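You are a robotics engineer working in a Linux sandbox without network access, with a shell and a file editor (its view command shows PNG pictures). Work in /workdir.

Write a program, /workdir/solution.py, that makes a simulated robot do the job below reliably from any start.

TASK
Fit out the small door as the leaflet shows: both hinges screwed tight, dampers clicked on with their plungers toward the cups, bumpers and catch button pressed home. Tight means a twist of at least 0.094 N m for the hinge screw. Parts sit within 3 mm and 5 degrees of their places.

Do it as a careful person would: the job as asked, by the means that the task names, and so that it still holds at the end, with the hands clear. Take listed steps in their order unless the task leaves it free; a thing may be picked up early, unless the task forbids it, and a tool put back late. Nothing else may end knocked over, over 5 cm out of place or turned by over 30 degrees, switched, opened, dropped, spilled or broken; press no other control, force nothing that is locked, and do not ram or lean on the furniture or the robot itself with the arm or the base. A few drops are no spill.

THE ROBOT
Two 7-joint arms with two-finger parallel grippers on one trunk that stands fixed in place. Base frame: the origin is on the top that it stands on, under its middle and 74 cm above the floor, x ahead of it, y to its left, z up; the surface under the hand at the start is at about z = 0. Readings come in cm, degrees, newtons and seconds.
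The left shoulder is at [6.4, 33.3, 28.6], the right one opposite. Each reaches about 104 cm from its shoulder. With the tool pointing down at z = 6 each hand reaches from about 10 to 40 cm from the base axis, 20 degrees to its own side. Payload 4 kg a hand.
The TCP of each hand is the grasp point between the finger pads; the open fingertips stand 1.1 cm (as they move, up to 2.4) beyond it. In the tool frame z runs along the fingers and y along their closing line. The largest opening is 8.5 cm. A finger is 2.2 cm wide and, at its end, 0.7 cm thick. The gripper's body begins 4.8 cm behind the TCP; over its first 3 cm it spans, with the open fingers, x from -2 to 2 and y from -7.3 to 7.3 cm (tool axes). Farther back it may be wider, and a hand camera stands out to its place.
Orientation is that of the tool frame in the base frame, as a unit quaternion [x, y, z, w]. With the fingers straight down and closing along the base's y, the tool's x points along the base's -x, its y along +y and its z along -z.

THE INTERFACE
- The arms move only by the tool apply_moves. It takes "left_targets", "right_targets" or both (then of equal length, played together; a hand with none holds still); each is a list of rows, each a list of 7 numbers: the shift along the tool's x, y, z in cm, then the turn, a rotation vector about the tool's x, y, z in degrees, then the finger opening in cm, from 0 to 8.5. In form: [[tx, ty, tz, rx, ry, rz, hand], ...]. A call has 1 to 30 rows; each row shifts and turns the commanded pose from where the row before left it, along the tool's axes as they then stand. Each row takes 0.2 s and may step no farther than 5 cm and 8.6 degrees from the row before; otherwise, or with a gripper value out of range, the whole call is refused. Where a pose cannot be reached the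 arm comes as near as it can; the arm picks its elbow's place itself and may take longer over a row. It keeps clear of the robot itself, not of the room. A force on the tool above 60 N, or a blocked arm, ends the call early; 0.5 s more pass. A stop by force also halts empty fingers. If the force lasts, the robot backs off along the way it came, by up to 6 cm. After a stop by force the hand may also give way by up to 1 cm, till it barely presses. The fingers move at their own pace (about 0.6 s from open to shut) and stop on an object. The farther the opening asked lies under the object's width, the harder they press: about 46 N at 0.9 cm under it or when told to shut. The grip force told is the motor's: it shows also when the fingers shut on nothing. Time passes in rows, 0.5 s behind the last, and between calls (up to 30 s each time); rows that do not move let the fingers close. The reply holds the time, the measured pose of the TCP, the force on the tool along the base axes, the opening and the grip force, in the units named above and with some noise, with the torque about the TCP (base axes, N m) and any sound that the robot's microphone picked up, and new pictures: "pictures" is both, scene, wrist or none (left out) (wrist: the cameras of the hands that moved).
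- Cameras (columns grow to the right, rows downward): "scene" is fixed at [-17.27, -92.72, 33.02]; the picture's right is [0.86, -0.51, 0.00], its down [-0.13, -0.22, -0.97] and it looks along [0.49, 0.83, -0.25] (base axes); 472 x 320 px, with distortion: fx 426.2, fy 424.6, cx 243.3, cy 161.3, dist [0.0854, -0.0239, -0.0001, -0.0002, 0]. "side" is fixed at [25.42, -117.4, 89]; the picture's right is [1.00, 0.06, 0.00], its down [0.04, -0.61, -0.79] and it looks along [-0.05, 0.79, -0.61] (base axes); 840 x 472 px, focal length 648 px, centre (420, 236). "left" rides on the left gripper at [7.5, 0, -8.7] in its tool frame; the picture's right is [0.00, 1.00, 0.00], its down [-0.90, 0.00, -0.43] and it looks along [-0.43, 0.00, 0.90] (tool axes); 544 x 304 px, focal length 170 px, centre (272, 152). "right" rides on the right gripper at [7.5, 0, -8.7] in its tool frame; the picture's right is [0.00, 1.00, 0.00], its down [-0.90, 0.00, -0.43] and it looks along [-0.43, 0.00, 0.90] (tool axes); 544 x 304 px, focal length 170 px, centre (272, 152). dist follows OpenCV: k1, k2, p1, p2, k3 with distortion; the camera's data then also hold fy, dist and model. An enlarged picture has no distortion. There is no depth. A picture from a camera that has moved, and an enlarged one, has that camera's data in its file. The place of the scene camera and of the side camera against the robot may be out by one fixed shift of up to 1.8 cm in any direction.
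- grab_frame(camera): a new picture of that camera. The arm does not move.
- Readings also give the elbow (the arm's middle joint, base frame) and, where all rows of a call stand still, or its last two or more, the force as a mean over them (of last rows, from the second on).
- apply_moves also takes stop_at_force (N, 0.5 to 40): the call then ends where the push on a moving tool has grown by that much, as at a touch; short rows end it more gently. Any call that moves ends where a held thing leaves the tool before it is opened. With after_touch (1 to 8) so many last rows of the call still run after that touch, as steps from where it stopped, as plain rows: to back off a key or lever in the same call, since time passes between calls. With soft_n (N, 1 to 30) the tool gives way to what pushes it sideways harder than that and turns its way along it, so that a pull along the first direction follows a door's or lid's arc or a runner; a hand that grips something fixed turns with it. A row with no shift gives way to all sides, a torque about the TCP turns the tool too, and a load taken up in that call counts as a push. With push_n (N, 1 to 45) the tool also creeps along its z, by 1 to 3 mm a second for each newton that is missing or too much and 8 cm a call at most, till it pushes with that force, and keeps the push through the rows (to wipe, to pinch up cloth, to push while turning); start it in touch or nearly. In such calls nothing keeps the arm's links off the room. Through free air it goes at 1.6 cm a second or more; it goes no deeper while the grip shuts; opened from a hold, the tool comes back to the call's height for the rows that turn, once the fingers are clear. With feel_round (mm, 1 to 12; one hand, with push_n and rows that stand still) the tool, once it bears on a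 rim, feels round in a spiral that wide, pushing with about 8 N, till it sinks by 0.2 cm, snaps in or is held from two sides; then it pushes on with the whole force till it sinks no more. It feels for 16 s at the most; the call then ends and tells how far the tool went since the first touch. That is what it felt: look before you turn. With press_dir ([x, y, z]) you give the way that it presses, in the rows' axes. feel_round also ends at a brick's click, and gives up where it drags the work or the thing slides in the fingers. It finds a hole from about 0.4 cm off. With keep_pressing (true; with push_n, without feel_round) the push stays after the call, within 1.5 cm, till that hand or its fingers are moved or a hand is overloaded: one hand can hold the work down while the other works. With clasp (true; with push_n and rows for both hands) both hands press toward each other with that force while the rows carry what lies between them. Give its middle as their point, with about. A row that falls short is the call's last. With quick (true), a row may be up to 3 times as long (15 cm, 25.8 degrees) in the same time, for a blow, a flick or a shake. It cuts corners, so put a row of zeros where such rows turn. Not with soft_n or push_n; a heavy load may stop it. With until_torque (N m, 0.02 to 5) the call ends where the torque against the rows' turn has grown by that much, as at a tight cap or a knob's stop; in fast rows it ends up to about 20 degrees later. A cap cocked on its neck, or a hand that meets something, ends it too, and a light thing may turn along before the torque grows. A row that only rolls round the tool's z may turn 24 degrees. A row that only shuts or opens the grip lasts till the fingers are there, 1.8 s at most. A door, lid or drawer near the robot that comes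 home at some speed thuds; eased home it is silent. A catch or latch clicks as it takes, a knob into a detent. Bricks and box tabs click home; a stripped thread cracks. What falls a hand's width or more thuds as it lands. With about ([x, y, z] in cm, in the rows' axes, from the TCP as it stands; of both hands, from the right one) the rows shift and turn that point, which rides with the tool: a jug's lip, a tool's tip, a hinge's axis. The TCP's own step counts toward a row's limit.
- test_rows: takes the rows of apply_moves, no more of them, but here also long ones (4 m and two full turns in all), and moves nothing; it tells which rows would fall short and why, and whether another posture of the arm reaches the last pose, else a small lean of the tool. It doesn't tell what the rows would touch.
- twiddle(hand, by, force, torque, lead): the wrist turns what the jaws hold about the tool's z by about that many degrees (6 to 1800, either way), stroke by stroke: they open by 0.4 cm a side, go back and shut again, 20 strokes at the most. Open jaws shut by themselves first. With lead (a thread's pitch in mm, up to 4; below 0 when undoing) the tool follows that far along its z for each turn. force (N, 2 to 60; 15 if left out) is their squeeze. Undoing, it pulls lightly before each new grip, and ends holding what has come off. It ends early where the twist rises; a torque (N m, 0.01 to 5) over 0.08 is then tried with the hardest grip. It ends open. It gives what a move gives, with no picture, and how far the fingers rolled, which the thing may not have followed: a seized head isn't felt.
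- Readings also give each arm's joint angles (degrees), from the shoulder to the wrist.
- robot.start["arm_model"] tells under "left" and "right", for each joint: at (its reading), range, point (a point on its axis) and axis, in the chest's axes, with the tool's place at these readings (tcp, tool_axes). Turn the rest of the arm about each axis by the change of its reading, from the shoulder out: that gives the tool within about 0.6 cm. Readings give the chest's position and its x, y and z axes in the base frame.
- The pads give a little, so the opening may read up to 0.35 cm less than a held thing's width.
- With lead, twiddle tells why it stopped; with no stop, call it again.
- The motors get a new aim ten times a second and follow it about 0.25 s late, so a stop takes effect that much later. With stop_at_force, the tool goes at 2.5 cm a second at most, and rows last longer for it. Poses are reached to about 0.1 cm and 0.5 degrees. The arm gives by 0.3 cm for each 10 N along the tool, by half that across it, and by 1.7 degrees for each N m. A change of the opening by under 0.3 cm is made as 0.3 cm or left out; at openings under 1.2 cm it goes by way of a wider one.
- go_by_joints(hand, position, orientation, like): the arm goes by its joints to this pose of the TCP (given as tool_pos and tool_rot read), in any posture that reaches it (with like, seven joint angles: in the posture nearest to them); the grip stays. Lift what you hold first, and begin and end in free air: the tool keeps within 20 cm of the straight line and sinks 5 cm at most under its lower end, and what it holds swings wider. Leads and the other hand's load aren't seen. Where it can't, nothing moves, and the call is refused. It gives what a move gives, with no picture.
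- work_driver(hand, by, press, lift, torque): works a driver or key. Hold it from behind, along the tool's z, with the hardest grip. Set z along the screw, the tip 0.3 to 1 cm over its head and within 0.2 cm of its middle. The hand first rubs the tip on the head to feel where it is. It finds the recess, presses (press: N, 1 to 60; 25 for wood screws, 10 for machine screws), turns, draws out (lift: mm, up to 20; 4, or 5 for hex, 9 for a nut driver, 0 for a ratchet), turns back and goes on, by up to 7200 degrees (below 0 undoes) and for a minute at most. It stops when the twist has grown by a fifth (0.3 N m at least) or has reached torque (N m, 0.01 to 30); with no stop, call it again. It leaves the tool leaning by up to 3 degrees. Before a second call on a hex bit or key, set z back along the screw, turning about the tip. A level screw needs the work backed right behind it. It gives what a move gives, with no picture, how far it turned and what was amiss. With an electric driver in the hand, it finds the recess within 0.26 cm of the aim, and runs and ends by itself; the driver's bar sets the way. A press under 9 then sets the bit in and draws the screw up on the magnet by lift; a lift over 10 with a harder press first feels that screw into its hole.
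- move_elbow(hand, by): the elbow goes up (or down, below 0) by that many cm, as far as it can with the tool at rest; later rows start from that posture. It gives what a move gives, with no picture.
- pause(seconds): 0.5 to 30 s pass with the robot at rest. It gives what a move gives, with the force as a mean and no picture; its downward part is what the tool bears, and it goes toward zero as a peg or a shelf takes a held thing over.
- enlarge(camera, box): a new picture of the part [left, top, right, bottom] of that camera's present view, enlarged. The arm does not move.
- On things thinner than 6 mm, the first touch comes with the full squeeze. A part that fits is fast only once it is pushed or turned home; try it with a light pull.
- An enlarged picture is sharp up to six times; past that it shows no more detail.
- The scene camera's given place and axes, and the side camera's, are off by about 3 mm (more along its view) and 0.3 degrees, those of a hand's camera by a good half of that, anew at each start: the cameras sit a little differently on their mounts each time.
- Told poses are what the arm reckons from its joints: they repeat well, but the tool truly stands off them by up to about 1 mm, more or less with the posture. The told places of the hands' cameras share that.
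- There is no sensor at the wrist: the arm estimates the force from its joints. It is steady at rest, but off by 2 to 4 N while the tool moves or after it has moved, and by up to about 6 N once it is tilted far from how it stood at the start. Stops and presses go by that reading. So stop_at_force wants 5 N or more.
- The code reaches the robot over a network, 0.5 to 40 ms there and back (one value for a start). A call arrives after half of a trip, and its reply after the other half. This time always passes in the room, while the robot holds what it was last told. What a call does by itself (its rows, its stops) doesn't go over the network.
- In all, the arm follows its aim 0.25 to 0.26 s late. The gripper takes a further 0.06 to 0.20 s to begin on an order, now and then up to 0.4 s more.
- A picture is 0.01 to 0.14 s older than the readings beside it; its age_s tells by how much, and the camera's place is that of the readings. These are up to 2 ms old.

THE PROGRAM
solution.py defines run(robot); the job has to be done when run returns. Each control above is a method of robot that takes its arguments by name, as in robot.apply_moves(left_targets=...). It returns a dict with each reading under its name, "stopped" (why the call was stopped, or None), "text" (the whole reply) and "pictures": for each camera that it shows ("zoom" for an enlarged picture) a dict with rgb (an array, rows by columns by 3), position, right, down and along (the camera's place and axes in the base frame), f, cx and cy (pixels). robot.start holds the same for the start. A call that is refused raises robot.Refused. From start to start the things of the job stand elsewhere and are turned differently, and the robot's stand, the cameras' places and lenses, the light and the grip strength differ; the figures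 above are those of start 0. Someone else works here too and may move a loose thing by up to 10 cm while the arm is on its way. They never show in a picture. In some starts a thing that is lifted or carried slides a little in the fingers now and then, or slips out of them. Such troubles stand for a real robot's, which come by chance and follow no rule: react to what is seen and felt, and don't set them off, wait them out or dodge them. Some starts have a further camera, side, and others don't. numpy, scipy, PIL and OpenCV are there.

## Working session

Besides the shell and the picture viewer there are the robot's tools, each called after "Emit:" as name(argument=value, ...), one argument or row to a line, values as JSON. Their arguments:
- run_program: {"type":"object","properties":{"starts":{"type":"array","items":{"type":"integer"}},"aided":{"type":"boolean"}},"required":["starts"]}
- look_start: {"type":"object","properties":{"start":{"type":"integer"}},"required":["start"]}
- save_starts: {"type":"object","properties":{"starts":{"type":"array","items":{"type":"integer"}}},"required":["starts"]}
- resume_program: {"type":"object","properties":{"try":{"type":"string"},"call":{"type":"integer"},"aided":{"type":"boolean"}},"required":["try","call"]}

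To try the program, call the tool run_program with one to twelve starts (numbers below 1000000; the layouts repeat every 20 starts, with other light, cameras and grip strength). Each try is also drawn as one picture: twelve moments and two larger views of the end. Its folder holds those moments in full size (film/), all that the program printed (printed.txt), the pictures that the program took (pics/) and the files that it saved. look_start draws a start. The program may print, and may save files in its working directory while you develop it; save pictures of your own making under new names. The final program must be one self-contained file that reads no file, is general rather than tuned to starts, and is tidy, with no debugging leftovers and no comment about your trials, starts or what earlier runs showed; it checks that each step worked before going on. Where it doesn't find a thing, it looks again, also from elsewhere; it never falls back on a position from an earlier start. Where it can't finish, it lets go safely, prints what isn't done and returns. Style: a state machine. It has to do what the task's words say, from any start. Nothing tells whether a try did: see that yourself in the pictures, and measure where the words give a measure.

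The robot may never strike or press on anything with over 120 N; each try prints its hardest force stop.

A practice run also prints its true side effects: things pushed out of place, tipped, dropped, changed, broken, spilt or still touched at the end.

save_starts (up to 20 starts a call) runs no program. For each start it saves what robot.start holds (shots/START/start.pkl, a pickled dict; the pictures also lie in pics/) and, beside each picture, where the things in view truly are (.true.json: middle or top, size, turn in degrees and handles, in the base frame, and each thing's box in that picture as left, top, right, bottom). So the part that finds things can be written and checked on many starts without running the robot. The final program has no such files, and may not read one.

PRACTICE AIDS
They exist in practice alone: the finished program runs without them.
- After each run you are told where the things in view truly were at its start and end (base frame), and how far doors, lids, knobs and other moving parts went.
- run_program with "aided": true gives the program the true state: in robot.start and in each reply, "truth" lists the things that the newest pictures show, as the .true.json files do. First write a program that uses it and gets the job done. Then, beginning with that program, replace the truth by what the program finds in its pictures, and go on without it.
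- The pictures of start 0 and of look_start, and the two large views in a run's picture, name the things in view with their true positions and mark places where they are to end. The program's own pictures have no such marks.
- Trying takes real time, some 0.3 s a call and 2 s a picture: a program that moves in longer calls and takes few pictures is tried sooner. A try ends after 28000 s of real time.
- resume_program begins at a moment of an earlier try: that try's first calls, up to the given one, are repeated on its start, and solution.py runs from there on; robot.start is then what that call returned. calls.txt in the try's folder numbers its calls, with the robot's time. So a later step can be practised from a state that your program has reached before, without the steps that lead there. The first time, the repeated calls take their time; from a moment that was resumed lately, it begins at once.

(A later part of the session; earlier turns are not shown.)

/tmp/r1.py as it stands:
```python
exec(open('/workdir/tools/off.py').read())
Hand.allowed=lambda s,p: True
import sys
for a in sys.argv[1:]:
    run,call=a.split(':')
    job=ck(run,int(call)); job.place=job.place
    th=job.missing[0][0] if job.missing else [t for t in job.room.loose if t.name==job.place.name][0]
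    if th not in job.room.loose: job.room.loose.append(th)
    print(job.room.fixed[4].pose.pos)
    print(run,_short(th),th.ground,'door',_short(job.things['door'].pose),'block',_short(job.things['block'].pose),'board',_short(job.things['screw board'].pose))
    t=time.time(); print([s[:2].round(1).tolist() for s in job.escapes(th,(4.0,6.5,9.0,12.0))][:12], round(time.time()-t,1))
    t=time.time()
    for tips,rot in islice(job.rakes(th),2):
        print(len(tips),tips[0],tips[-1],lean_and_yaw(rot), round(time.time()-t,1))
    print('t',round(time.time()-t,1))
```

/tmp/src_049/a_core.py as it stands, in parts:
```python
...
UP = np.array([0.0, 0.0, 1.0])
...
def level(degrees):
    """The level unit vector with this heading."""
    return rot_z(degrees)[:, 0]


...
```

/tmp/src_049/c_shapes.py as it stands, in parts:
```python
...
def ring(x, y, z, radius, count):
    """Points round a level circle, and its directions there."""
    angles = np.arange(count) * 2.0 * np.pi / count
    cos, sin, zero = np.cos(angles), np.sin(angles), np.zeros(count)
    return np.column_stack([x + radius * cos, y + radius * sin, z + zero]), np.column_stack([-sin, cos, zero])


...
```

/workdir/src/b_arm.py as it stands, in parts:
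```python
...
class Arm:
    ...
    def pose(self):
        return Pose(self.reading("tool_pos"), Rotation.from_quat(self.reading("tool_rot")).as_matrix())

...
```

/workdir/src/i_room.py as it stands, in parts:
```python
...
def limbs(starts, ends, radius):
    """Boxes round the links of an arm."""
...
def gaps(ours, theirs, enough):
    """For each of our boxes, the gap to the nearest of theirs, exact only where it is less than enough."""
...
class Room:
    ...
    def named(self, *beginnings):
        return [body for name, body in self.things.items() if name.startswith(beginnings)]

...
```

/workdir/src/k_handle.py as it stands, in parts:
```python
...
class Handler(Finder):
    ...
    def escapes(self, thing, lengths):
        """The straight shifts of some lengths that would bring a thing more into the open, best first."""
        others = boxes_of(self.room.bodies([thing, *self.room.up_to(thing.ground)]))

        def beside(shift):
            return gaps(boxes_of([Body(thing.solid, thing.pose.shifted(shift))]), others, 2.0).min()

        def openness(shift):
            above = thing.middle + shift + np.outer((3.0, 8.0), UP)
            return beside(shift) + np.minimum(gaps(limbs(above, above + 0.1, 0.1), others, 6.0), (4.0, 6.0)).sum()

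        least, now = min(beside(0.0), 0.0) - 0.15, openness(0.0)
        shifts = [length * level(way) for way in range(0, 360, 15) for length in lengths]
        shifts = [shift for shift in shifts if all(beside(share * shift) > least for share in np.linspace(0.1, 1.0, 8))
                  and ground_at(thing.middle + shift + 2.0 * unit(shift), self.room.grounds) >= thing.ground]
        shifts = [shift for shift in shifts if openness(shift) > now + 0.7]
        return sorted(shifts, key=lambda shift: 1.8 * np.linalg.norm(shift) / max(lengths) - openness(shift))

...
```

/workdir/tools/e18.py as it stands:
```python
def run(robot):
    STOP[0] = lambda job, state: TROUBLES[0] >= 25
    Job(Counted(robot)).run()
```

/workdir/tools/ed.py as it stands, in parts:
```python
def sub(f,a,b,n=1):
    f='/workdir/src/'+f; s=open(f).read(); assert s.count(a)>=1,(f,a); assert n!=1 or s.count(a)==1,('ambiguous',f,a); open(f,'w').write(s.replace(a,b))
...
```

```bash
cd /workdir; python3 - <<'EOF'
exec(open('/workdir/tools/ed.py').read())
sub('k_handle.py','''            above = thing.middle + shift + np.outer((3.0, 8.0), UP)
            return beside(shift) + np.minimum(gaps(limbs(above, above + 0.1, 0.1), others, 6.0), (4.0, 6.0)).sum()
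''','''            probes = thing.middle + shift + np.vstack([ring(0.0, 0.0, 0.0, 1.8, 12)[0], 3.0 * UP, 8.0 * UP])
            free = gaps(limbs(probes, probes + 0.1, 0.1), others, 6.0)
            return beside(shift) + 3.0 * np.clip(free[:-2], 0.0, 1.0).mean() + np.minimum(free[-2:], (4.0, 6.0)).sum()
''')
sub('k_handle.py','''        shifts = [length * level(way) for way in range(0, 360, 15) for length in lengths]
''','''        edges = [body.pose.yaw + quarter for body in self.room.grounds + self.room.named("block") for quarter in range(0, 360, 90)]
        shifts = [length * level(way) for way in [*edges, *range(0, 360, 15)] for length in lengths]
''')
EOF
sed -i 's/^    print(job.room.fixed.*//' /tmp/r1.py; python3 /tmp/r1.py 049_start2004:824 049_start2011:1439 044_start1005:2314
```

```text
049_start2004 screw80@[ 11.94 -33.01   0.48]y23.1t80.0 0.0 door [25.94  5.59  1.9 ]y-173.8t0.0 block [ 34.77 -24.09   7.  ]y176.7t0.0 board [ 21.36 -22.63   2.2 ]y-0.2t0.0
[[4.6, -4.6], [5.6, -3.3], [3.3, -5.6], [1.0, -8.9], [0.7, -9.0], [2.3, -8.7], [4.5, -7.8], [6.4, -6.4], [7.8, -4.5], [-0.0, -9.0], [-0.0, -9.0], [8.7, -2.3]] 0.2
196 [ 11.46 -31.83   0.3 ] [ 15.28 -36.5    0.3 ] (array([-21.21,  21.21,   0.  ]), 150.0) 0.9
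196 [ 11.46 -31.83   0.3 ] [ 15.28 -36.5    0.3 ] (array([21.21, 21.21, -0.  ]), -150.0) 0.9
t 0.9
049_start2011 catch button180@[ 29.75 -23.53   0.35]y-179.9t0.0 0.0 door [29.62  0.59  1.9 ]y-82.6t0.0 block [ 34.48 -27.58   7.  ]y-177.8t0.0 board [ 21.04 -27.53   2.2 ]y-0.3t0.0
[[-1.7, 6.3], [-1.0, -3.9], [-1.7, -6.3], [-2.0, -3.5], [-0.8, 6.4], [-2.0, 3.5], [-1.0, 3.9], [-0.6, 6.5], [-2.3, -8.7], [-0.5, 4.0], [-0.2, 6.5], [-0.4, 4.0]] 0.1
196 [ 30.31 -25.04   0.3 ] [ 28.9 -19.2   0.3] (array([-14.14, -14.14,   0.  ]), 180.0) 1.1
196 [ 30.31 -25.04   0.3 ] [ 28.9 -19.2   0.3] (array([-14.14, -14.14,   0.  ]), -2.4431481682362954e-15) 1.1
t 1.1
044_start1005 screw180@[ 28.24 -17.98   0.27]y-180.0t0.0 0.0 door [35.58 -2.18  1.9 ]y-92.5t0.0 block [ 43.73 -28.34   7.  ]y165.8t0.0 board [ 26.27 -27.32   2.2 ]y-0.3t0.0
[[6.5, -0.3], [6.5, -0.0], [6.5, 0.0], [9.0, -0.4], [9.0, -0.0]] 0.1
184 [ 27.07 -18.38   0.3 ] [ 33.57 -18.52   0.3 ] (array([ 0., -0.,  0.]), -149.99999999999997) 1.2
184 [ 27.07 -18.38   0.3 ] [ 33.57 -18.52   0.3 ] (array([ 0., -0.,  0.]), -120.00000000000001) 1.2
t 1.2
```

```bash
cd /workdir; python3 tools/undef.py; rm -rf /tmp/src_057; cp -r src /tmp/src_057; tools/mk tools/e18.py; df -h /workdir | tail -1
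```

```text
undefined: []
unused: []
long lines: 8 lines 2903
/dev/vda        252G  7.3G   74G   9% /
```

Emit:
run_program(
  starts=[3011,3019,3004,3012,3000,3001,3002,3003,3006,3007,3008,3013],
)

```text
start 3011: the program ran to its end; ended at 2033 s after 1734 calls; force stops 0; side effects: none; picture: runs/057_start3011/film.png
truly, at the start (base frame, cm): small door middle [29.8, 0.5, 1.0], turned -83.0 degrees; soft-close hinge middle [31.7, 33.7, 2.4], turned -85.0 degrees; soft-close hinge middle [32.4, 25.3, 2.4], turned -85.0 degrees; clip-on damper middle [21.7, 32.8, 3.7], turned -85.0 degrees; clip-on damper middle [22.5, 24.4, 3.7], turned -85.0 degrees; hinge screw middle [17.8, -40.7, 0.3], turned -153.0 degrees; hinge screw middle [11.4, -40.7, 0.3], turned -147.0 degrees; push-in bumper middle [27.4, -18.4, 0.6], turned 30.0 degrees; push-in bumper middle [20.5, -37.2, 0.6], turned 157.0 degrees; catch button middle [29.8, -23.4, 0.8], turned -174.0 degrees; electric cross screwdriver middle [34.2, -23.4, 15.9], turned -88.0 degrees; cross screwdriver middle [34.7, -31.9, 10.1], turned -88.0 degrees; way bar (green end pushed in: it drives in; red: o middle [33.8, -23.4, 10.8], slid to 0.5 (shut -0.5, open 0.5); electric cross screwdriver shaft middle [34.3, -23.3, 5.5], turned to 0.0 degrees (shut 0.0, open 360.0); tool block middle [34.5, -27.5, 3.5], turned -88.0 degrees; door leaflet middle [55.1, -1.9, 13.3], turned -90.0 degrees
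truly, at the end (base frame, cm): small door middle [29.8, 0.6, 1.0], turned -82.0 degrees; soft-close hinge middle [19.4, -9.4, 2.2], turned -82.0 degrees; soft-close hinge middle [17.2, 7.5, 2.2], turned -83.0 degrees; clip-on damper middle [18.6, -9.5, 4.0], turned -82.0 degrees; clip-on damper middle [16.3, 7.4, 4.0], turned -83.0 degrees; push-in bumper middle [40.7, -10.6, 1.8], turned 176.0 degrees; catch button middle [39.1, 1.8, 1.8], turned -28.0 degrees; cross screwdriver middle [34.7, -31.9, 10.1], turned -87.0 degrees; electric cross screwdriver middle [34.5, -23.1, 15.9], turned -88.0 degrees; way bar (green end pushed in: it drives in; red: o middle [33.9, -23.2, 10.9], slid to 0.5 (shut -0.5, open 0.5); hinge board middle [28.4, 29.2, 1.7], turned -85.0 degrees; tool block middle [34.5, -27.6, 3.5], turned -87.0 degrees; screw board middle [21.2, -27.4, 1.1], turned -91.0 degrees; electric cross screwdriver shaft middle [34.3, -23.3, 5.5], turned to -8292.6 degrees (shut 0.0, open 360.0)
truly, parts that move: way bar (green end pushed in: it drives in; red: o slides from -5 (shut) to 5 (open) mm: 5 at the start, 5 to 5 on the way, 5 at the end; electric cross screwdriver shaft turns from 0 (shut) to 360 (open) degrees: 0 at the start, -8292.6 to 0 on the way, -8292.6 at the end
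pick: the screw is not where it was
pick: the screw did not come between the fingers
The door is fitted out.

start 3019: the program ran to its end; ended at 1987 s after 1701 calls; force stops 0; side effects: none; picture: runs/057_start3019/film.png
truly, at the start (base frame, cm): small door middle [30.1, -12.9, 1.0], turned -167.0 degrees; soft-close hinge middle [37.4, 24.8, 2.2], turned -11.0 degrees; soft-close hinge middle [36.5, 12.6, 2.4], turned -90.0 degrees; clip-on damper middle [26.5, 20.9, 3.7], turned -90.0 degrees; clip-on damper middle [26.5, 12.5, 3.7], turned -90.0 degrees; hinge screw middle [16.4, -45.9, 0.3], turned -123.0 degrees; hinge screw middle [15.7, -35.5, 0.3], turned 145.0 degrees; hinge screw middle [19.5, -40.2, 0.3], turned 66.0 degrees; hinge screw middle [22.9, -49.7, 0.3], turned -73.0 degrees; push-in bumper middle [28.8, -32.5, 2.3], turned -90.0 degrees; push-in bumper middle [30.2, -47.1, 0.6], turned 167.0 degrees; catch button middle [35.0, -40.6, 0.8], turned 64.0 degrees; cross screwdriver middle [40.1, -43.5, 10.1], turned -85.0 degrees; electric cross screwdriver middle [39.3, -35.0, 15.9], turned -85.0 degrees; way bar (green end pushed in: it drives in; red: o middle [38.9, -35.0, 10.8], slid to 0.5 (shut -0.5, open 0.5); tool block middle [39.8, -39.1, 3.5], turned -85.0 degrees
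truly, at the end (base frame, cm): small door middle [30.4, -13.0, 1.0], turned -167.0 degrees; soft-close hinge middle [36.0, 0.3, 2.2], turned -167.0 degrees; soft-close hinge middle [19.5, -3.6, 2.2], turned -167.0 degrees; clip-on damper middle [19.3, -2.8, 4.0], turned -167.0 degrees; clip-on damper middle [35.8, 1.1, 4.0], turned -167.0 degrees; hinge screw middle [17.9, -7.6, 1.6], turned -48.0 degrees; hinge screw middle [39.1, -2.6, 1.6], turned 28.0 degrees; push-in bumper middle [44.7, -19.2, 1.8], turned -81.0 degrees; push-in bumper middle [20.4, -24.9, 1.8], turned -38.0 degrees; catch button middle [32.6, -22.0, 1.8], turned 147.0 degrees; cross screwdriver middle [40.1, -43.5, 10.1], turned -85.0 degrees; electric cross screwdriver middle [39.2, -35.0, 15.9], turned -86.0 degrees; way bar (green end pushed in: it drives in; red: o middle [38.7, -35.0, 10.8], slid to 0.5 (shut -0.5, open 0.5); tool block middle [39.7, -39.2, 3.5], turned -85.0 degrees; screw board middle [26.0, -37.5, 1.1], turned -90.0 degrees; electric cross screwdriver shaft middle [39.3, -35.0, 5.5], turned to -8467.4 degrees (shut 0.0, open 360.0)
truly, parts that move: way bar (green end pushed in: it drives in; red: o slides from -5 (shut) to 5 (open) mm: 5 at the start, 5 to 5 on the way, 5 at the end; electric cross screwdriver shaft turns from 0 (shut) to 360 (open) degrees: 0 at the start, -8467.4 to 0 on the way, -8467.4 at the end
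pick: the screw did not come between the fingers
pick: the screw did not come between the fingers
The door is fitted out.

start 3004: the program ran to its end; ended at 4656 s after 3735 calls; force stops 1, the hardest at 60 N; side effects: dr bumper1 is still touched; picture: runs/057_start3004/film.png
truly, at the start (base frame, cm): small door middle [25.7, 5.6, 1.0], turned -174.0 degrees; soft-close hinge middle [30.5, 36.8, 2.4], turned -86.0 degrees; soft-close hinge middle [31.1, 28.4, 2.4], turned -86.0 degrees; clip-on damper middle [20.5, 36.1, 3.7], turned -86.0 degrees; clip-on damper middle [21.1, 27.7, 3.7], turned -86.0 degrees; hinge screw middle [12.3, -18.8, 0.3], turned 90.0 degrees; hinge screw middle [20.3, -36.5, 0.3], turned -55.0 degrees; hinge screw middle [13.9, -34.0, 0.3], turned 52.0 degrees; hinge screw middle [18.6, -33.4, 0.3], turned -67.0 degrees; push-in bumper middle [27.8, -21.0, 0.6], turned 10.0 degrees; push-in bumper middle [14.0, -15.1, 0.6], turned 2.0 degrees; catch button middle [29.6, -29.8, 0.8], turned 11.0 degrees; electric cross screwdriver middle [34.8, -19.8, 15.9], turned -93.0 degrees; cross screwdriver middle [34.5, -28.3, 10.1], turned -93.0 degrees; way bar (green end pushed in: it drives in; red: o middle [34.4, -19.7, 10.8], slid to 0.5 (shut -0.5, open 0.5); electric cross screwdriver shaft middle [34.9, -19.7, 5.5], turned to 0.0 degrees (shut 0.0, open 360.0)
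truly, at the end (base frame, cm): small door middle [25.6, 6.2, 1.0], turned -173.0 degrees; soft-close hinge middle [32.5, 18.8, 2.2], turned -173.0 degrees; soft-close hinge middle [15.6, 16.6, 2.2], turned -172.0 degrees; clip-on damper middle [15.5, 17.5, 4.0], turned -172.0 degrees; clip-on damper middle [32.4, 19.6, 4.0], turned -172.0 degrees; hinge screw middle [13.7, 12.8, 1.6], turned -73.0 degrees; hinge screw middle [35.4, 15.5, 1.6], turned -158.0 degrees; hinge screw middle [18.5, 13.4, 1.6], turned -144.0 degrees; hinge screw middle [30.6, 15.0, 1.6], turned 15.0 degrees; push-in bumper middle [26.4, 55.9, 30.4], turned -130.0 degrees; push-in bumper middle [39.1, -1.5, 1.8], turned 99.0 degrees; catch button middle [29.6, -29.8, 0.8], turned 11.0 degrees; cross screwdriver middle [34.4, -28.3, 10.1], turned -93.0 degrees; hinge board middle [27.2, 32.3, 1.7], turned -86.0 degrees; electric cross screwdriver middle [34.8, -19.9, 15.9], turned -93.0 degrees; way bar (green end pushed in: it drives in; red: o middle [34.3, -19.8, 10.9], slid to 0.5 (shut -0.5, open 0.5)
truly, parts that move: way bar (green end pushed in: it drives in; red: o slides from -5 (shut) to 5 (open) mm: 5 at the start, 5 to 5 on the way, 5 at the end; electric cross screwdriver shaft turns from 0 (shut) to 360 (open) degrees: 0 at the start, -8177.9 to 0 on the way, -8177.9 at the end
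pick: the screw did not come between the fingers
fit: the screw does not take hold
fit: the right hand can't get to the place of screw 2
set down: the screw slipped out of the fingers
pass over: the screw slipped out of the fingers
clear away: the screw is not where it was
pick: the screw did not come between the fingers
pick: the screw did not come between the fingers
find: the right arm was held up on its way
clear away: the screw is not where it was
find: the right arm was held up on its way
pick: the screw is not where it was
pick: the screw did not come between the fingers
pick: the bumper is not where it was
pick: the bumper is not where it was
pick: the bumper did not come between the fingers
set down: there is no room to put the bumper down
set down: there is no room to put the bumper down
set down: there is no room to put the bumper down
set down: there is no room to put the bumper down
set down: there is no room to put the bumper down
set down: there is no room to put the bumper down
set down: there is no room to put the bumper down
set down: there is no room to put the bumper down
set down: there is no room to put the bumper down
Not done: bumper 2, catch button 1

start 3012: the program ran to its end; ended at 1969 s after 1682 calls; force stops 0; side effects: none; picture: runs/057_start3012/film.png
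truly, at the start (base frame, cm): small door middle [30.3, -3.0, 1.0], turned 173.0 degrees; soft-close hinge middle [35.7, 35.5, 2.2], turned 19.0 degrees; soft-close hinge middle [37.9, 23.4, 2.4], turned -85.0 degrees; clip-on damper middle [27.1, 30.9, 3.7], turned -85.0 degrees; clip-on damper middle [27.9, 22.5, 3.7], turned -85.0 degrees; hinge screw middle [21.5, -39.9, 0.3], turned -172.0 degrees; hinge screw middle [18.5, -35.5, 0.3], turned 105.0 degrees; hinge screw middle [23.5, -29.5, 2.3], turned -90.0 degrees; hinge screw middle [17.6, -30.0, 0.4], turned 79.0 degrees; push-in bumper middle [28.8, -22.5, 2.3], turned -90.0 degrees; push-in bumper middle [36.6, -36.2, 0.5], turned -20.0 degrees; catch button middle [28.8, -32.5, 2.3], turned -90.0 degrees; electric cross screwdriver middle [43.8, -26.3, 15.9], turned -104.0 degrees; cross screwdriver middle [41.9, -34.6, 10.1], turned -104.0 degrees; way bar (green end pushed in: it drives in; red: o middle [43.3, -26.1, 10.8], slid to 0.5 (shut -0.5, open 0.5); door leaflet middle [60.9, 0.5, 13.3], turned -92.0 degrees
truly, at the end (base frame, cm): small door middle [29.7, -3.0, 1.0], turned 173.0 degrees; soft-close hinge middle [39.5, 7.4, 2.2], turned 173.0 degrees; soft-close hinge middle [22.7, 9.6, 2.2], turned 172.0 degrees; clip-on damper middle [39.6, 8.3, 4.0], turned 173.0 degrees; clip-on damper middle [22.8, 10.4, 4.0], turned 172.0 degrees; hinge screw middle [19.9, 6.4, 1.6], turned -83.0 degrees; hinge screw middle [24.7, 5.8, 1.6], turned 32.0 degrees; push-in bumper middle [40.9, -13.9, 1.8], turned -79.0 degrees; push-in bumper middle [16.1, -10.7, 1.8], turned -101.0 degrees; catch button middle [28.5, -12.3, 1.8], turned -90.0 degrees; cross screwdriver middle [41.8, -34.6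, 10.1], turned -103.0 degrees; electric cross screwdriver middle [43.6, -26.3, 15.9], turned -104.0 degrees; way bar (green end pushed in: it drives in; red: o middle [43.2, -26.1, 10.8], slid to 0.5 (shut -0.5, open 0.5); tool block middle [42.8, -30.3, 3.5], turned -103.0 degrees; screw board middle [26.0, -27.5, 1.1], turned -90.0 degrees; hinge board middle [33.9, 27.3, 1.7], turned -84.0 degrees
truly, parts that move: way bar (green end pushed in: it drives in; red: o slides from -5 (shut) to 5 (open) mm: 5 at the start, 5 to 5 on the way, 5 at the end; electric cross screwdriver shaft turns from 0 (shut) to 360 (open) degrees: 0 at the start, -8082.4 to 0 on the way, -8082.4 at the end
set down: there is no room to put the screw down
pick: the screw is not where it was
pick: the left arm finds no way
fit: the bumper slipped out of the fingers
The door is fitted out.

start 3000: the program ran to its end; ended at 1949 s after 1778 calls; force stops 0; side effects: none; picture: runs/057_start3000/film.png
truly, at the start (base frame, cm): small door middle [30.7, -7.3, 1.0], turned 90.0 degrees; soft-close hinge middle [37.8, 22.1, 2.4], turned -90.0 degrees; soft-close hinge middle [37.8, 13.7, 2.4], turned -90.0 degrees; clip-on damper middle [27.8, 22.1, 3.7], turned -90.0 degrees; clip-on damper middle [27.8, 13.7, 3.7], turned -90.0 degrees; hinge screw middle [23.5, -31.5, 2.3], turned -90.0 degrees; hinge screw middle [21.0, -51.3, 0.3], turned 180.0 degrees; hinge screw middle [16.1, -40.6, 0.3], turned 175.0 degrees; hinge screw middle [17.2, -44.6, 0.3], turned 119.0 degrees; push-in bumper middle [28.1, -47.3, 0.6], turned 173.0 degrees; push-in bumper middle [26.9, -28.1, 0.6], turned -40.0 degrees; catch button middle [28.8, -42.5, 2.3], turned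 -90.0 degrees; cross screwdriver middle [41.0, -46.0, 10.1], turned -104.0 degrees; electric cross screwdriver middle [42.9, -37.7, 15.9], turned -104.0 degrees; way bar (green end pushed in: it drives in; red: o middle [42.4, -37.5, 10.8], slid to 0.5 (shut -0.5, open 0.5); tool block middle [42.0, -41.7, 3.5], turned -104.0 degrees
truly, at the end (base frame, cm): small door middle [30.6, -7.5, 1.0], turned 90.0 degrees; soft-close hinge middle [42.2, -16.0, 2.2], turned 91.0 degrees; soft-close hinge middle [42.3, 0.9, 2.2], turned 89.0 degrees; clip-on damper middle [43.2, 0.9, 4.0], turned 89.0 degrees; clip-on damper middle [43.1, -16.0, 4.0], turned 91.0 degrees; hinge screw middle [38.7, -18.4, 1.6], turned 60.0 degrees; hinge screw middle [38.7, -13.6, 1.6], turned -9.0 degrees; hinge screw middle [38.8, 3.4, 1.6], turned -38.0 degrees; hinge screw middle [38.8, -1.4, 1.6], turned -66.0 degrees; push-in bumper middle [21.3, -19.9, 1.8], turned -124.0 degrees; push-in bumper middle [21.4, 5.1, 1.8], turned -79.0 degrees; catch button middle [21.3, -7.4, 1.8], turned -98.0 degrees; cross screwdriver middle [40.9, -45.9, 10.1], turned -103.0 degrees; electric cross screwdriver middle [42.8, -37.7, 15.9], turned -104.0 degrees; way bar (green end pushed in: it drives in; red: o middle [42.4, -37.5, 10.9], slid to 0.5 (shut -0.5, open 0.5); tool block middle [41.9, -41.7, 3.5], turned -103.0 degrees
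truly, parts that move: way bar (green end pushed in: it drives in; red: o slides from -5 (shut) to 5 (open) mm: 5 at the start, 5 to 5 on the way, 5 at the end; electric cross screwdriver shaft turns from 0 (shut) to 360 (open) degrees: 0 at the start, -8124.8 to 0 on the way, -8124.8 at the end
fit: the screw does not take hold
fit: the screw does not take hold
The door is fitted out.

start 3001: the program ran to its end; ended at 462 s after 338 calls; force stops 0; side effects: none; picture: runs/057_start3001/film.png
truly, at the start (base frame, cm): small door middle [31.0, -2.8, 1.0], turned -89.0 degrees; soft-close hinge middle [42.4, 30.7, 2.2], turned -48.0 degrees; soft-close hinge middle [34.7, 18.8, 2.4], turned -92.0 degrees; clip-on damper middle [25.0, 27.6, 3.7], turned -92.0 degrees; clip-on damper middle [24.7, 19.3, 3.7], turned -92.0 degrees; hinge screw middle [21.3, -43.7, 0.3], turned 118.0 degrees; hinge screw middle [16.5, -33.9, 0.3], turned 114.0 degrees; hinge screw middle [17.6, -43.7, 0.3], turned 29.0 degrees; hinge screw middle [18.5, -29.5, 0.3], turned -127.0 degrees; push-in bumper middle [29.1, -23.0, 0.6], turned 47.0 degrees; push-in bumper middle [32.9, -24.3, 0.6], turned 95.0 degrees; catch button middle [36.6, -31.4, 0.6], turned 100.0 degrees; electric cross screwdriver middle [41.5, -32.5, 15.9], turned -72.0 degrees; cross screwdriver middle [44.3, -40.6, 10.1], turned -72.0 degrees; way bar (green end pushed in: it drives in; red: o middle [41.0, -32.6, 10.8], slid to 0.5 (shut -0.5, open 0.5); door leaflet middle [61.3, -2.5, 13.3], turned -89.0 degrees
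truly, at the end (base frame, cm): small door middle [30.9, -2.9, 1.0], turned -89.0 degrees; soft-close hinge middle [19.1, 5.4, 2.1], turned -89.0 degrees; soft-close hinge middle [19.4, -11.6, 2.1], turned -88.0 degrees; clip-on damper middle [25.0, 27.6, 3.7], turned -92.0 degrees; clip-on damper middle [24.7, 19.3, 3.7], turned -92.0 degrees; hinge screw middle [21.3, -43.7, 0.3], turned 118.0 degrees; hinge screw middle [16.5, -33.9, 0.3], turned 114.0 degrees; hinge screw middle [32.2, -2.1, 2.2], turned 27.0 degrees; hinge screw middle [18.5, -29.5, 0.3], turned -127.0 degrees; push-in bumper middle [32.9, -24.3, 0.6], turned 95.0 degrees; catch button middle [36.6, -31.4, 0.6], turned 100.0 degrees; hinge board middle [31.3, 23.2, 1.7], turned -92.0 degrees; door leaflet middle [61.3, -2.5, 13.3], turned -89.0 degrees; screw board middle [26.0, -32.5, 1.1], turned -90.0 degrees; electric cross screwdriver shaft middle [41.5, -32.4, 5.5], turned to 0.0 degrees (shut 0.0, open 360.0); way bar (green end pushed in: it drives in; red: o middle [41.0, -32.6, 10.8], slid to 0.5 (shut -0.5, open 0.5)
truly, parts that move: way bar (green end pushed in: it drives in; red: o slides from -5 (shut) to 5 (open) mm: 5 at the start, 5 to 5 on the way, 5 at the end; electric cross screwdriver shaft turns from 0 (shut) to 360 (open) degrees: 0 at the start, 0 to 0 on the way, 0 at the end
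seek: the right arm finds no way
retreat: the right arm finds no way
find: the right arm finds no way
retreat: the right arm finds no way
pick: the right arm finds no way
retreat: the right arm finds no way
pick: the right arm finds no way
retreat: the right arm finds no way
pick: the right arm finds no way
retreat: the right arm finds no way
pick: the right arm finds no way
retreat: the right arm finds no way
pick: the right arm finds no way
retreat: the right arm finds no way
pick: the right arm finds no way
retreat: the right arm finds no way
finish: the right arm finds no way
retreat: the right arm finds no way
finish: the right arm finds no way
Not done: screw 1, screw 2, screw 3, screw 4, damper 1, damper 2, bumper 1, bumper 2, catch button 1

start 3002: the program ran to its end; ended at 4783 s after 4051 calls; force stops 0; side effects: none; picture: runs/057_start3002/film.png
truly, at the start (base frame, cm): small door middle [28.5, -0.7, 1.0], turned -96.0 degrees; soft-close hinge middle [42.2, 35.5, 2.4], turned -88.0 degrees; soft-close hinge middle [42.5, 27.1, 2.4], turned -88.0 degrees; clip-on damper middle [32.2, 35.3, 3.7], turned -88.0 degrees; clip-on damper middle [32.4, 26.9, 3.7], turned -88.0 degrees; hinge screw middle [17.7, -26.7, 0.3], turned 71.0 degrees; hinge screw middle [22.8, -42.9, 0.3], turned -99.0 degrees; hinge screw middle [19.2, -30.0, 0.3], turned 28.0 degrees; hinge screw middle [24.1, -38.5, 0.3], turned -159.0 degrees; push-in bumper middle [32.6, -29.0, 0.6], turned -84.0 degrees; push-in bumper middle [28.8, -27.5, 2.3], turned -90.0 degrees; catch button middle [28.8, -32.5, 2.3], turned -90.0 degrees; electric cross screwdriver middle [42.6, -26.0, 15.9], turned -85.0 degrees; cross screwdriver middle [43.4,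 -34.5, 10.1], turned -85.0 degrees; way bar (green end pushed in: it drives in; red: o middle [42.1, -26.0, 10.8], slid to 0.5 (shut -0.5, open 0.5); electric cross screwdriver shaft middle [42.6, -25.9, 5.5], turned to 0.0 degrees (shut 0.0, open 360.0)
truly, at the end (base frame, cm): small door middle [28.1, -0.4, 1.0], turned -96.0 degrees; soft-close hinge middle [17.4, 9.2, 2.2], turned -96.0 degrees; soft-close hinge middle [15.7, -7.7, 2.2], turned -96.0 degrees; clip-on damper middle [14.8, -7.6, 4.0], turned -96.0 degrees; clip-on damper middle [16.6, 9.3, 4.0], turned -96.0 degrees; hinge screw middle [18.9, -10.4, 1.6], turned -9.0 degrees; hinge screw middle [21.2, 11.2, 1.6], turned -146.0 degrees; hinge screw middle [19.4, -5.7, 1.6], turned -87.0 degrees; hinge screw middle [20.7, 6.5, 1.6], turned -130.0 degrees; push-in bumper middle [36.1, -13.8, 1.8], turned -174.0 degrees; push-in bumper middle [38.6, 11.0, 1.8], turned -86.0 degrees; catch button middle [37.3, -1.4, 1.9], turned -38.0 degrees; door leaflet middle [62.0, 0.1, 13.3], turned -91.0 degrees; electric cross screwdriver shaft middle [42.9, -25.7, 5.5], turned to -8513.0 degrees (shut 0.0, open 360.0); way bar (green end pushed in: it drives in; red: o middle [42.5, -25.8, 10.9], slid to 0.5 (shut -0.5, open 0.5); electric cross screwdriver middle [43.0, -25.7, 15.9], turned -86.0 degrees
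truly, parts that move: way bar (green end pushed in: it drives in; red: o slides from -5 (shut) to 5 (open) mm: 5 at the start, 5 to 5 on the way, 5 at the end; electric cross screwdriver shaft turns from 0 (shut) to 360 (open) degrees: 0 at the start, -8513 to 0 on the way, -8513 at the end
pick: the screw slipped out of the fingers
pass over: the screw slipped out of the fingers
fit: the screw does not stand out of the fingers
pick: the screw did not come between the fingers
find: not found: screw
pick: the screw did not come between the fingers
drive: the screw is not to be felt in its hole
pick: the screw is not where it was
pick: the screw did not come between the fingers
pick: the screw did not come between the fingers
pick: the screw did not come between the fingers
pass over: the screw slipped out of the fingers
return driver: the screwdriver does not go in
fit: the damper slipped out of the fingers
pass over: the damper slipped out of the fingers
pick: the fingers can't get down to the damper
pick: the fingers can't get down to the damper
pick: the fingers can't get down to the damper
pick: the damper did not come between the fingers
pass over: the hands find no place to meet
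pass over: the hands find no place to meet
fit: the damper slipped out of the fingers
pick: the bumper is not where it was
fit: the catch button slipped out of the fingers
fit: the catch button slipped out of the fingers
Not done: catch button 1

start 3003: the program ran to its end; ended at 1921 s after 1735 calls; force stops 0; side effects: none; picture: runs/057_start3003/film.png
truly, at the start (base frame, cm): small door middle [27.3, -0.6, 1.0], turned -92.0 degrees; soft-close hinge middle [36.4, 31.8, 2.4], turned -106.0 degrees; soft-close hinge middle [34.2, 23.7, 2.4], turned -106.0 degrees; clip-on damper middle [26.8, 34.5, 3.7], turned -106.0 degrees; clip-on damper middle [24.5, 26.4, 3.7], turned -106.0 degrees; hinge screw middle [15.6, -22.5, 0.3], turned -125.0 degrees; hinge screw middle [17.7, -26.0, 0.3], turned -85.0 degrees; hinge screw middle [17.3, -34.0, 0.3], turned 83.0 degrees; hinge screw middle [20.5, -37.1, 0.3], turned 65.0 degrees; push-in bumper middle [32.9, -23.5, 0.6], turned -103.0 degrees; push-in bumper middle [28.8, -27.5, 2.3], turned -90.0 degrees; catch button middle [28.8, -32.5, 2.3], turned -90.0 degrees; electric cross screwdriver middle [42.9, -26.6, 15.9], turned -80.0 degrees; way bar (green end pushed in: it drives in; red: o middle [42.4, -26.6, 10.8], slid to 0.5 (shut -0.5, open 0.5); cross screwdriver middle [44.4, -35.0, 10.1], turned -80.0 degrees; electric cross screwdriver shaft middle [42.9, -26.5, 5.5], turned to 0.0 degrees (shut 0.0, open 360.0)
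truly, at the end (base frame, cm): small door middle [27.1, -0.5, 1.0], turned -92.0 degrees; soft-close hinge middle [15.2, -8.6, 2.2], turned -91.0 degrees; soft-close hinge middle [15.8, 8.4, 2.2], turned -92.0 degrees; clip-on damper middle [15.0, 8.5, 4.0], turned -92.0 degrees; clip-on damper middle [14.3, -8.6, 4.0], turned -91.0 degrees; push-in bumper middle [36.0, -13.4, 1.8], turned -110.0 degrees; push-in bumper middle [36.9, 11.6, 1.8], turned -82.0 degrees; catch button middle [36.4, -0.9, 1.8], turned -80.0 degrees; cross screwdriver middle [44.4, -35.0, 10.1], turned -80.0 degrees; electric cross screwdriver middle [42.8, -26.7, 15.9], turned -81.0 degrees; way bar (green end pushed in: it drives in; red: o middle [42.3, -26.7, 10.8], slid to 0.5 (shut -0.5, open 0.5); hinge board middle [31.8, 28.7, 1.7], turned -106.0 degrees; tool block middle [43.6, -30.7, 3.5], turned -80.0 degrees; screw board middle [26.1, -27.4, 1.1], turned -90.0 degrees; electric cross screwdriver shaft middle [42.9, -26.6, 5.5], turned to -8267.8 degrees (shut 0.0, open 360.0)
truly, parts that move: way bar (green end pushed in: it drives in; red: o slides from -5 (shut) to 5 (open) mm: 5 at the start, 5 to 5 on the way, 5 at the end; electric cross screwdriver shaft turns from 0 (shut) to 360 (open) degrees: 0 at the start, -8267.8 to 0 on the way, -8267.8 at the end
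fit: the place of hinge 1 is not to be seen
fit: the left hand can't get to the place of hinge 1
fit: the hinge slipped out of the fingers
fit: the hinge slipped out of the fingers
set down: the screw slipped out of the fingers
fit: the right hand met something
The door is fitted out.

start 3006: the program ran to its end; ended at 1979 s after 1628 calls; force stops 0; side effects: none; picture: runs/057_start3006/film.png
truly, at the start (base frame, cm): small door middle [25.7, -1.2, 1.0], turned -12.0 degrees; soft-close hinge middle [34.8, 33.2, 2.4], turned -79.0 degrees; soft-close hinge middle [36.4, 24.9, 2.4], turned -79.0 degrees; clip-on damper middle [25.0, 31.2, 3.7], turned -79.0 degrees; clip-on damper middle [26.6, 23.0, 3.7], turned -79.0 degrees; hinge screw middle [18.3, -22.5, 0.3], turned -96.0 degrees; hinge screw middle [25.5, -39.0, 0.3], turned -95.0 degrees; hinge screw middle [18.1, -23.9, 0.3], turned 82.0 degrees; hinge screw middle [18.0, -41.5, 0.3], turned -92.0 degrees; push-in bumper middle [28.8, -22.5, 2.3], turned -90.0 degrees; push-in bumper middle [32.1, -31.7, 0.6], turned 101.0 degrees; catch button middle [28.8, -15.7, 0.8], turned -167.0 degrees; electric cross screwdriver middle [43.0, -27.4, 15.9], turned -104.0 degrees; cross screwdriver middle [41.1, -35.7, 10.1], turned -104.0 degrees; way bar (green end pushed in: it drives in; red: o middle [42.6, -27.2, 10.8], slid to 0.5 (shut -0.5, open 0.5); electric cross screwdriver shaft middle [43.1, -27.3, 5.5], turned to 0.0 degrees (shut 0.0, open 360.0)
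truly, at the end (base frame, cm): small door middle [25.9, -1.2, 1.0], turned -12.0 degrees; soft-close hinge middle [15.2, -10.8, 2.2], turned -12.0 degrees; soft-close hinge middle [31.8, -14.4, 2.2], turned -11.0 degrees; clip-on damper middle [31.6, -15.2, 4.0], turned -11.0 degrees; clip-on damper middle [15.0, -11.7, 4.0], turned -11.0 degrees; hinge screw middle [34.9, -11.4, 1.6], turned 27.0 degrees; hinge screw middle [18.2, -7.9, 1.6], turned 32.0 degrees; hinge screw middle [13.5, -6.9, 1.6], turned -71.0 degrees; push-in bumper middle [15.6, 10.5, 1.8], turned -83.0 degrees; push-in bumper middle [40.0, 5.3, 1.8], turned 126.0 degrees; catch button middle [27.8, 7.9, 1.8], turned -61.0 degrees; cross screwdriver middle [41.1, -35.7, 10.1], turned -104.0 degrees; electric cross screwdriver middle [43.0, -27.3, 15.9], turned -104.0 degrees; way bar (green end pushed in: it drives in; red: o middle [42.5, -27.2, 10.9], slid to 0.5 (shut -0.5, open 0.5); tool block middle [42.1, -31.4, 3.5], turned -104.0 degrees; hinge board middle [32.1, 28.4, 1.7], turned -79.0 degrees
truly, parts that move: way bar (green end pushed in: it drives in; red: o slides from -5 (shut) to 5 (open) mm: 5 at the start, 5 to 5 on the way, 5 at the end; electric cross screwdriver shaft turns from 0 (shut) to 360 (open) degrees: 0 at the start, -8258.3 to 0 on the way, -8258.3 at the end
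set down: the screw slipped out of the fingers
pass over: the screw slipped out of the fingers
pick: the screw did not come between the fingers
The door is fitted out.

start 3007: the program ran to its end; ended at 2329 s after 1912 calls; force stops 1, the hardest at 60 N; side effects: none; picture: runs/057_start3007/film.png
truly, at the start (base frame, cm): small door middle [37.6, 1.4, 1.0], turned -93.0 degrees; soft-close hinge middle [37.8, 34.3, 2.4], turned -89.0 degrees; soft-close hinge middle [37.9, 25.9, 2.4], turned -89.0 degrees; clip-on damper middle [27.8, 34.1, 3.7], turned -89.0 degrees; clip-on damper middle [27.9, 25.7, 3.7], turned -89.0 degrees; hinge screw middle [21.6, -38.7, 0.3], turned 109.0 degrees; hinge screw middle [16.8, -30.2, 0.3], turned -29.0 degrees; hinge screw middle [25.7, -38.2, 0.3], turned -84.0 degrees; hinge screw middle [16.3, -23.7, 0.3], turned -154.0 degrees; push-in bumper middle [28.0, -37.1, 0.6], turned -15.0 degrees; push-in bumper middle [24.4, -17.6, 0.6], turned -136.0 degrees; catch button middle [28.8, -32.5, 2.3], turned -90.0 degrees; electric cross screwdriver middle [42.1, -22.8, 15.9], turned -101.0 degrees; cross screwdriver middle [40.6, -31.2, 10.1], turned -101.0 degrees; door leaflet middle [62.2, -1.1, 13.3], turned -91.0 degrees; way bar (green end pushed in: it drives in; red: o middle [41.7, -22.7, 10.8], slid to 0.5 (shut -0.5, open 0.5)
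truly, at the end (base frame, cm): small door middle [37.3, 1.5, 1.0], turned -94.0 degrees; soft-close hinge middle [26.4, 10.8, 2.2], turned -94.0 degrees; soft-close hinge middle [25.1, -6.1, 2.2], turned -95.0 degrees; clip-on damper middle [24.3, -6.1, 4.0], turned -94.0 degrees; clip-on damper middle [25.5, 10.9, 4.0], turned -94.0 degrees; hinge screw middle [29.7, 8.2, 1.6], turned -143.0 degrees; hinge screw middle [28.8, -4.0, 1.6], turned -26.0 degrees; hinge screw middle [28.5, -8.8, 1.6], turned -178.0 degrees; hinge screw middle [30.0, 12.9, 1.6], turned 100.0 degrees; push-in bumper middle [45.7, -11.7, 1.8], turned 98.0 degrees; push-in bumper middle [47.5, 13.3, 1.8], turned 63.0 degrees; catch button middle [46.6, 0.8, 1.8], turned -84.0 degrees; cross screwdriver middle [40.6, -31.3, 10.1], turned -100.0 degrees; electric cross screwdriver middle [41.8, -22.9, 15.9], turned -90.0 degrees; hinge board middle [34.2, 30.0, 1.7], turned -89.0 degrees; way bar (green end pushed in: it drives in; red: o middle [41.4, -22.8, 10.8], slid to 0.5 (shut -0.5, open 0.5)
truly, parts that move: way bar (green end pushed in: it drives in; red: o slides from -5 (shut) to 5 (open) mm: 5 at the start, 5 to 5 on the way, 5 at the end; electric cross screwdriver shaft turns from 0 (shut) to 360 (open) degrees: 0 at the start, -11880.3 to 0 on the way, -11880.3 at the end
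pass over: the screw is not where the right hand should hold it
pass over: the screw is not where the right hand should hold it
pick: the screw did not come between the fingers
pick: the screw did not come between the fingers
drive: screw 3 is not tight
drive: the screw is not to be felt in its hole
The door is fitted out.

start 3008: the program ran to its end; ended at 1948 s after 1655 calls; force stops 0; side effects: none; picture: runs/057_start3008/film.png
truly, at the start (base frame, cm): small door middle [29.0, 1.4, 1.0], turned 12.0 degrees; soft-close hinge middle [38.0, 32.3, 2.4], turned -82.0 degrees; soft-close hinge middle [39.2, 24.0, 2.4], turned -82.0 degrees; clip-on damper middle [28.1, 30.9, 3.7], turned -82.0 degrees; clip-on damper middle [29.3, 22.6, 3.7], turned -82.0 degrees; hinge screw middle [20.1, -39.4, 0.3], turned -153.0 degrees; hinge screw middle [19.5, -26.3, 0.3], turned 86.0 degrees; hinge screw middle [17.2, -26.2, 0.3], turned -58.0 degrees; hinge screw middle [17.4, -40.3, 0.3], turned -172.0 degrees; push-in bumper middle [27.7, -18.0, 0.6], turned 167.0 degrees; push-in bumper middle [28.5, -37.0, 0.6], turned -28.0 degrees; catch button middle [28.8, -32.5, 2.3], turned -90.0 degrees; electric cross screwdriver middle [42.5, -20.1, 15.9], turned -90.0 degrees; cross screwdriver middle [42.6, -28.7, 10.1], turned -90.0 degrees; way bar (green end pushed in: it drives in; red: o middle [42.0, -20.1, 10.8], slid to 0.5 (shut -0.5, open 0.5); electric cross screwdriver shaft middle [42.6, -20.1, 5.5], turned to 0.0 degrees (shut 0.0, open 360.0)
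truly, at the end (base frame, cm): small door middle [29.1, 1.5, 1.0], turned 11.0 degrees; soft-close hinge middle [39.7, -8.3, 2.2], turned 12.0 degrees; soft-close hinge middle [23.1, -11.6, 2.2], turned 11.0 degrees; clip-on damper middle [39.9, -9.1, 4.0], turned 12.0 degrees; clip-on damper middle [23.2, -12.5, 4.0], turned 11.0 degrees; hinge screw middle [20.0, -8.6, 1.6], turned -123.0 degrees; hinge screw middle [41.4, -4.3, 1.6], turned -87.0 degrees; hinge screw middle [24.7, -7.7, 1.6], turned 78.0 degrees; hinge screw middle [36.7, -5.3, 1.6], turned 81.0 degrees; push-in bumper middle [15.0, 8.1, 1.8], turned -23.0 degrees; push-in bumper middle [39.5, 13.0, 1.8], turned -145.0 degrees; catch button middle [27.2, 10.6, 1.8], turned -97.0 degrees; cross screwdriver middle [42.6, -28.7, 10.1], turned -90.0 degrees; screw board middle [26.0, -27.5, 1.1], turned -90.0 degrees; electric cross screwdriver middle [42.7, -20.1, 15.9], turned -90.0 degrees; hinge board middle [35.0, 27.7, 1.7], turned -82.0 degrees
truly, parts that move: way bar (green end pushed in: it drives in; red: o slides from -5 (shut) to 5 (open) mm: 5 at the start, 5 to 5 on the way, 5 at the end; electric cross screwdriver shaft turns from 0 (shut) to 360 (open) degrees: 0 at the start, -8286.6 to 0 on the way, -8286.6 at the end
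fit: the screw does not take hold
set down: there is no room to put the screw down
retreat: the screw slipped out of the fingers
The door is fitted out.

start 3013: the program ran to its end; ended at 1428 s after 1291 calls; force stops 0; side effects: none; picture: runs/057_start3013/film.png
truly, at the start (base frame, cm): small door middle [32.6, 5.6, 1.0], turned -93.0 degrees; soft-close hinge middle [31.2, 36.0, 2.4], turned -89.0 degrees; soft-close hinge middle [31.3, 27.6, 2.4], turned -89.0 degrees; clip-on damper middle [21.1, 35.9, 3.7], turned -89.0 degrees; clip-on damper middle [21.3, 27.5, 3.7], turned -89.0 degrees; hinge screw middle [18.5, -20.5, 2.3], turned -90.0 degrees; hinge screw middle [18.6, -36.1, 0.3], turned -110.0 degrees; hinge screw middle [13.1, -27.9, 0.3], turned -48.0 degrees; push-in bumper middle [23.8, -17.5, 2.3], turned -90.0 degrees; push-in bumper middle [23.8, -22.5, 2.3], turned -90.0 degrees; electric cross screwdriver middle [37.0, -22.0, 15.9], turned -99.0 degrees; way bar (green end pushed in: it drives in; red: o middle [36.6, -21.9, 10.8], slid to 0.5 (shut -0.5, open 0.5); cross screwdriver middle [35.8, -30.4, 10.1], turned -99.0 degrees; door leaflet middle [56.6, 7.6, 13.3], turned -90.0 degrees; tool block middle [36.5, -26.1, 3.5], turned -99.0 degrees; hinge board middle [27.6, 31.8, 1.7], turned -89.0 degrees
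truly, at the end (base frame, cm): small door middle [32.6, 5.9, 1.0], turned -93.0 degrees; soft-close hinge middle [20.5, -1.9, 2.2], turned -93.0 degrees; soft-close hinge middle [21.4, 15.0, 2.2], turned -93.0 degrees; clip-on damper middle [20.6, 15.1, 4.0], turned -93.0 degrees; clip-on damper middle [19.6, -1.9, 4.0], turned -93.0 degrees; catch button middle [41.8, 5.4, 1.8], turned -39.0 degrees; cross screwdriver middle [35.8, -30.4, 10.1], turned -99.0 degrees; electric cross screwdriver middle [37.0, -22.0, 15.9], turned -100.0 degrees; hinge board middle [27.6, 31.8, 1.7], turned -89.0 degrees; way bar (green end pushed in: it drives in; red: o middle [36.5, -21.9, 10.8], slid to 0.5 (shut -0.5, open 0.5); tool block middle [36.4, -26.1, 3.5], turned -99.0 degrees
truly, parts that move: way bar (green end pushed in: it drives in; red: o slides from -5 (shut) to 5 (open) mm: 5 at the start, 5 to 5 on the way, 5 at the end; electric cross screwdriver shaft turns from 0 (shut) to 360 (open) degrees: 0 at the start, -8275.8 to 0 on the way, -8275.8 at the end
pick: the screw slipped out of the fingers
pick: the screw did not come between the fingers
The door is fitted out.
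```

```bash
cd /workdir; tools/sm 057 | cut -c1-200; W=220 tools/lg 057_start3001 310 340 | cut -c1-260 | head -30; grep " way \|REFUSED" runs/057_start3001/log.txt | tail -4 | cut -c1-200
```

```text
057_start3000 calls 1775 snaps 5 tight 4 z 21.94 21.95 21.93 21.95  troubles 729 966 
057_start3001 calls 338 snaps 0 tight 0 z  troubles 338 338 338 338 338 338 338 338 338 338 338 338 338 338 338 338 338 338 338 
057_start3002 calls 4048 snaps 4 tight 4 z 21.95 22.01 22.04 22.04  troubles 315 400 628 1080 1520 1846 2029 2082 2118 2145 2169 2646 3082 3252 3363 3460 3473 3484 3499 3524 3527 3596 3799 3933 4048 
057_start3003 calls 1731 snaps 5 tight 4 z 21.93 21.91 21.94 21.96  troubles 248 248 307 422 776 1496 
057_start3004 calls 3730 snaps 3 tight 4 z 21.95 21.97 21.95 21.98  troubles 478 588 656 660 733 830 1184 1665 1720 1796 2493 2907 3034 3648 3669 3698 3727 3730 3730 3730 3730 3730 3730 3730 3730 
057_start3006 calls 1623 snaps 5 tight 4 z 21.88 22.19 22.19 22.21  troubles 368 531 718 
057_start3007 calls 1906 snaps 5 tight 4 z 21.96 21.94 21.91 21.91  troubles 367 378 565 721 1074 1116 
057_start3008 calls 1652 snaps 5 tight 4 z 21.9 21.88 21.85 21.88  troubles 453 522 524 
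057_start3011 calls 1730 snaps 5 tight 4 z 21.95 21.95 21.93 21.95  troubles 512 739 
057_start3012 calls 1679 snaps 5 tight 4 z 22. 21.98 21.99 21.98  troubles 408 536 692 1447 
057_start3013 calls 1288 snaps 5 tight 4 z 21.89 21.91 21.92 21.93  troubles 583 611 
057_start3019 calls 1696 snaps 5 tight 4 z 21.89 21.89 21.88 21.9  troubles 502 742 
[317 433s] feel right [ 17.46 -44.56 2.77] -> -0.09 | (-5,-2,3;-1) (-4,-2,5;-0) (-5,0,9;1) (-5,-1,21;6) (-5,-2,-1;-1)
[319 434s] grip right 0.88 [ 0.5 0.1 -0.9]
[320 436s] lifted gap 0.88
[320 436s] STATE SET_DOWN screw 1
[335 455s] feel right [31.94 -3.17 4.59] -> -0.07 | (3,-5,2;-2) (-11,-2,0;-2) (4,6,-0;0) (2,7,18;5) (-0,5,-1;-0)
[337 457s] STATE SEEK screw 1
[338 462s] TROUBLE the right arm finds no way
[338 462s] STATE RETREAT screw 1
[338 462s] TROUBLE the right arm finds no way
[338 462s] STATE FIND screw 1
[338 462s] TROUBLE the right arm finds no way
[338 462s] STATE RETREAT screw 1
[338 462s] TROUBLE the right arm finds no way
[338 462s] STATE PICK screw 1
[338 462s] TROUBLE the right arm finds no way
[338 462s] STATE RETREAT screw 1
[338 462s] TROUBLE the right arm finds no way
[338 462s] STATE PICK screw 1
[338 462s] TROUBLE the right arm finds no way
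[338 462s] STATE RETREAT screw 1
[338 462s] TROUBLE the right arm finds no way
[338 462s] STATE PICK screw 1
[338 462s] TROUBLE the right arm finds no way
[338 462s] STATE RETREAT screw 1
[338 462s] TROUBLE the right arm finds no way
[338 462s] STATE PICK screw 1
[338 462s] TROUBLE the right arm finds no way
[338 462s] STATE RETREAT screw 1
[338 462s] TROUBLE the right arm finds no way
[338 462s] STATE PICK screw 1
[338 462s]   way right [31.96 -3.1   6.55] -> [ 26. -56.  33.] [ 0. -0.  0.] 135 None 0.6s
[338 462s]   way right [31.96 -3.1   6.55] -> [ 26. -56.  33.] [ 0. -0.  0.] 135 None 0.9s
[338 462s]   way right [31.96 -3.1   6.55] -> [ 26. -56.  33.] [ 0. -0.  0.] 135 None 0.6s
[338 462s]   way right [31.96 -3.1   6.55] -> [ 26. -56.  33.] [ 0. -0.  0.] 135 None 0.8s
```

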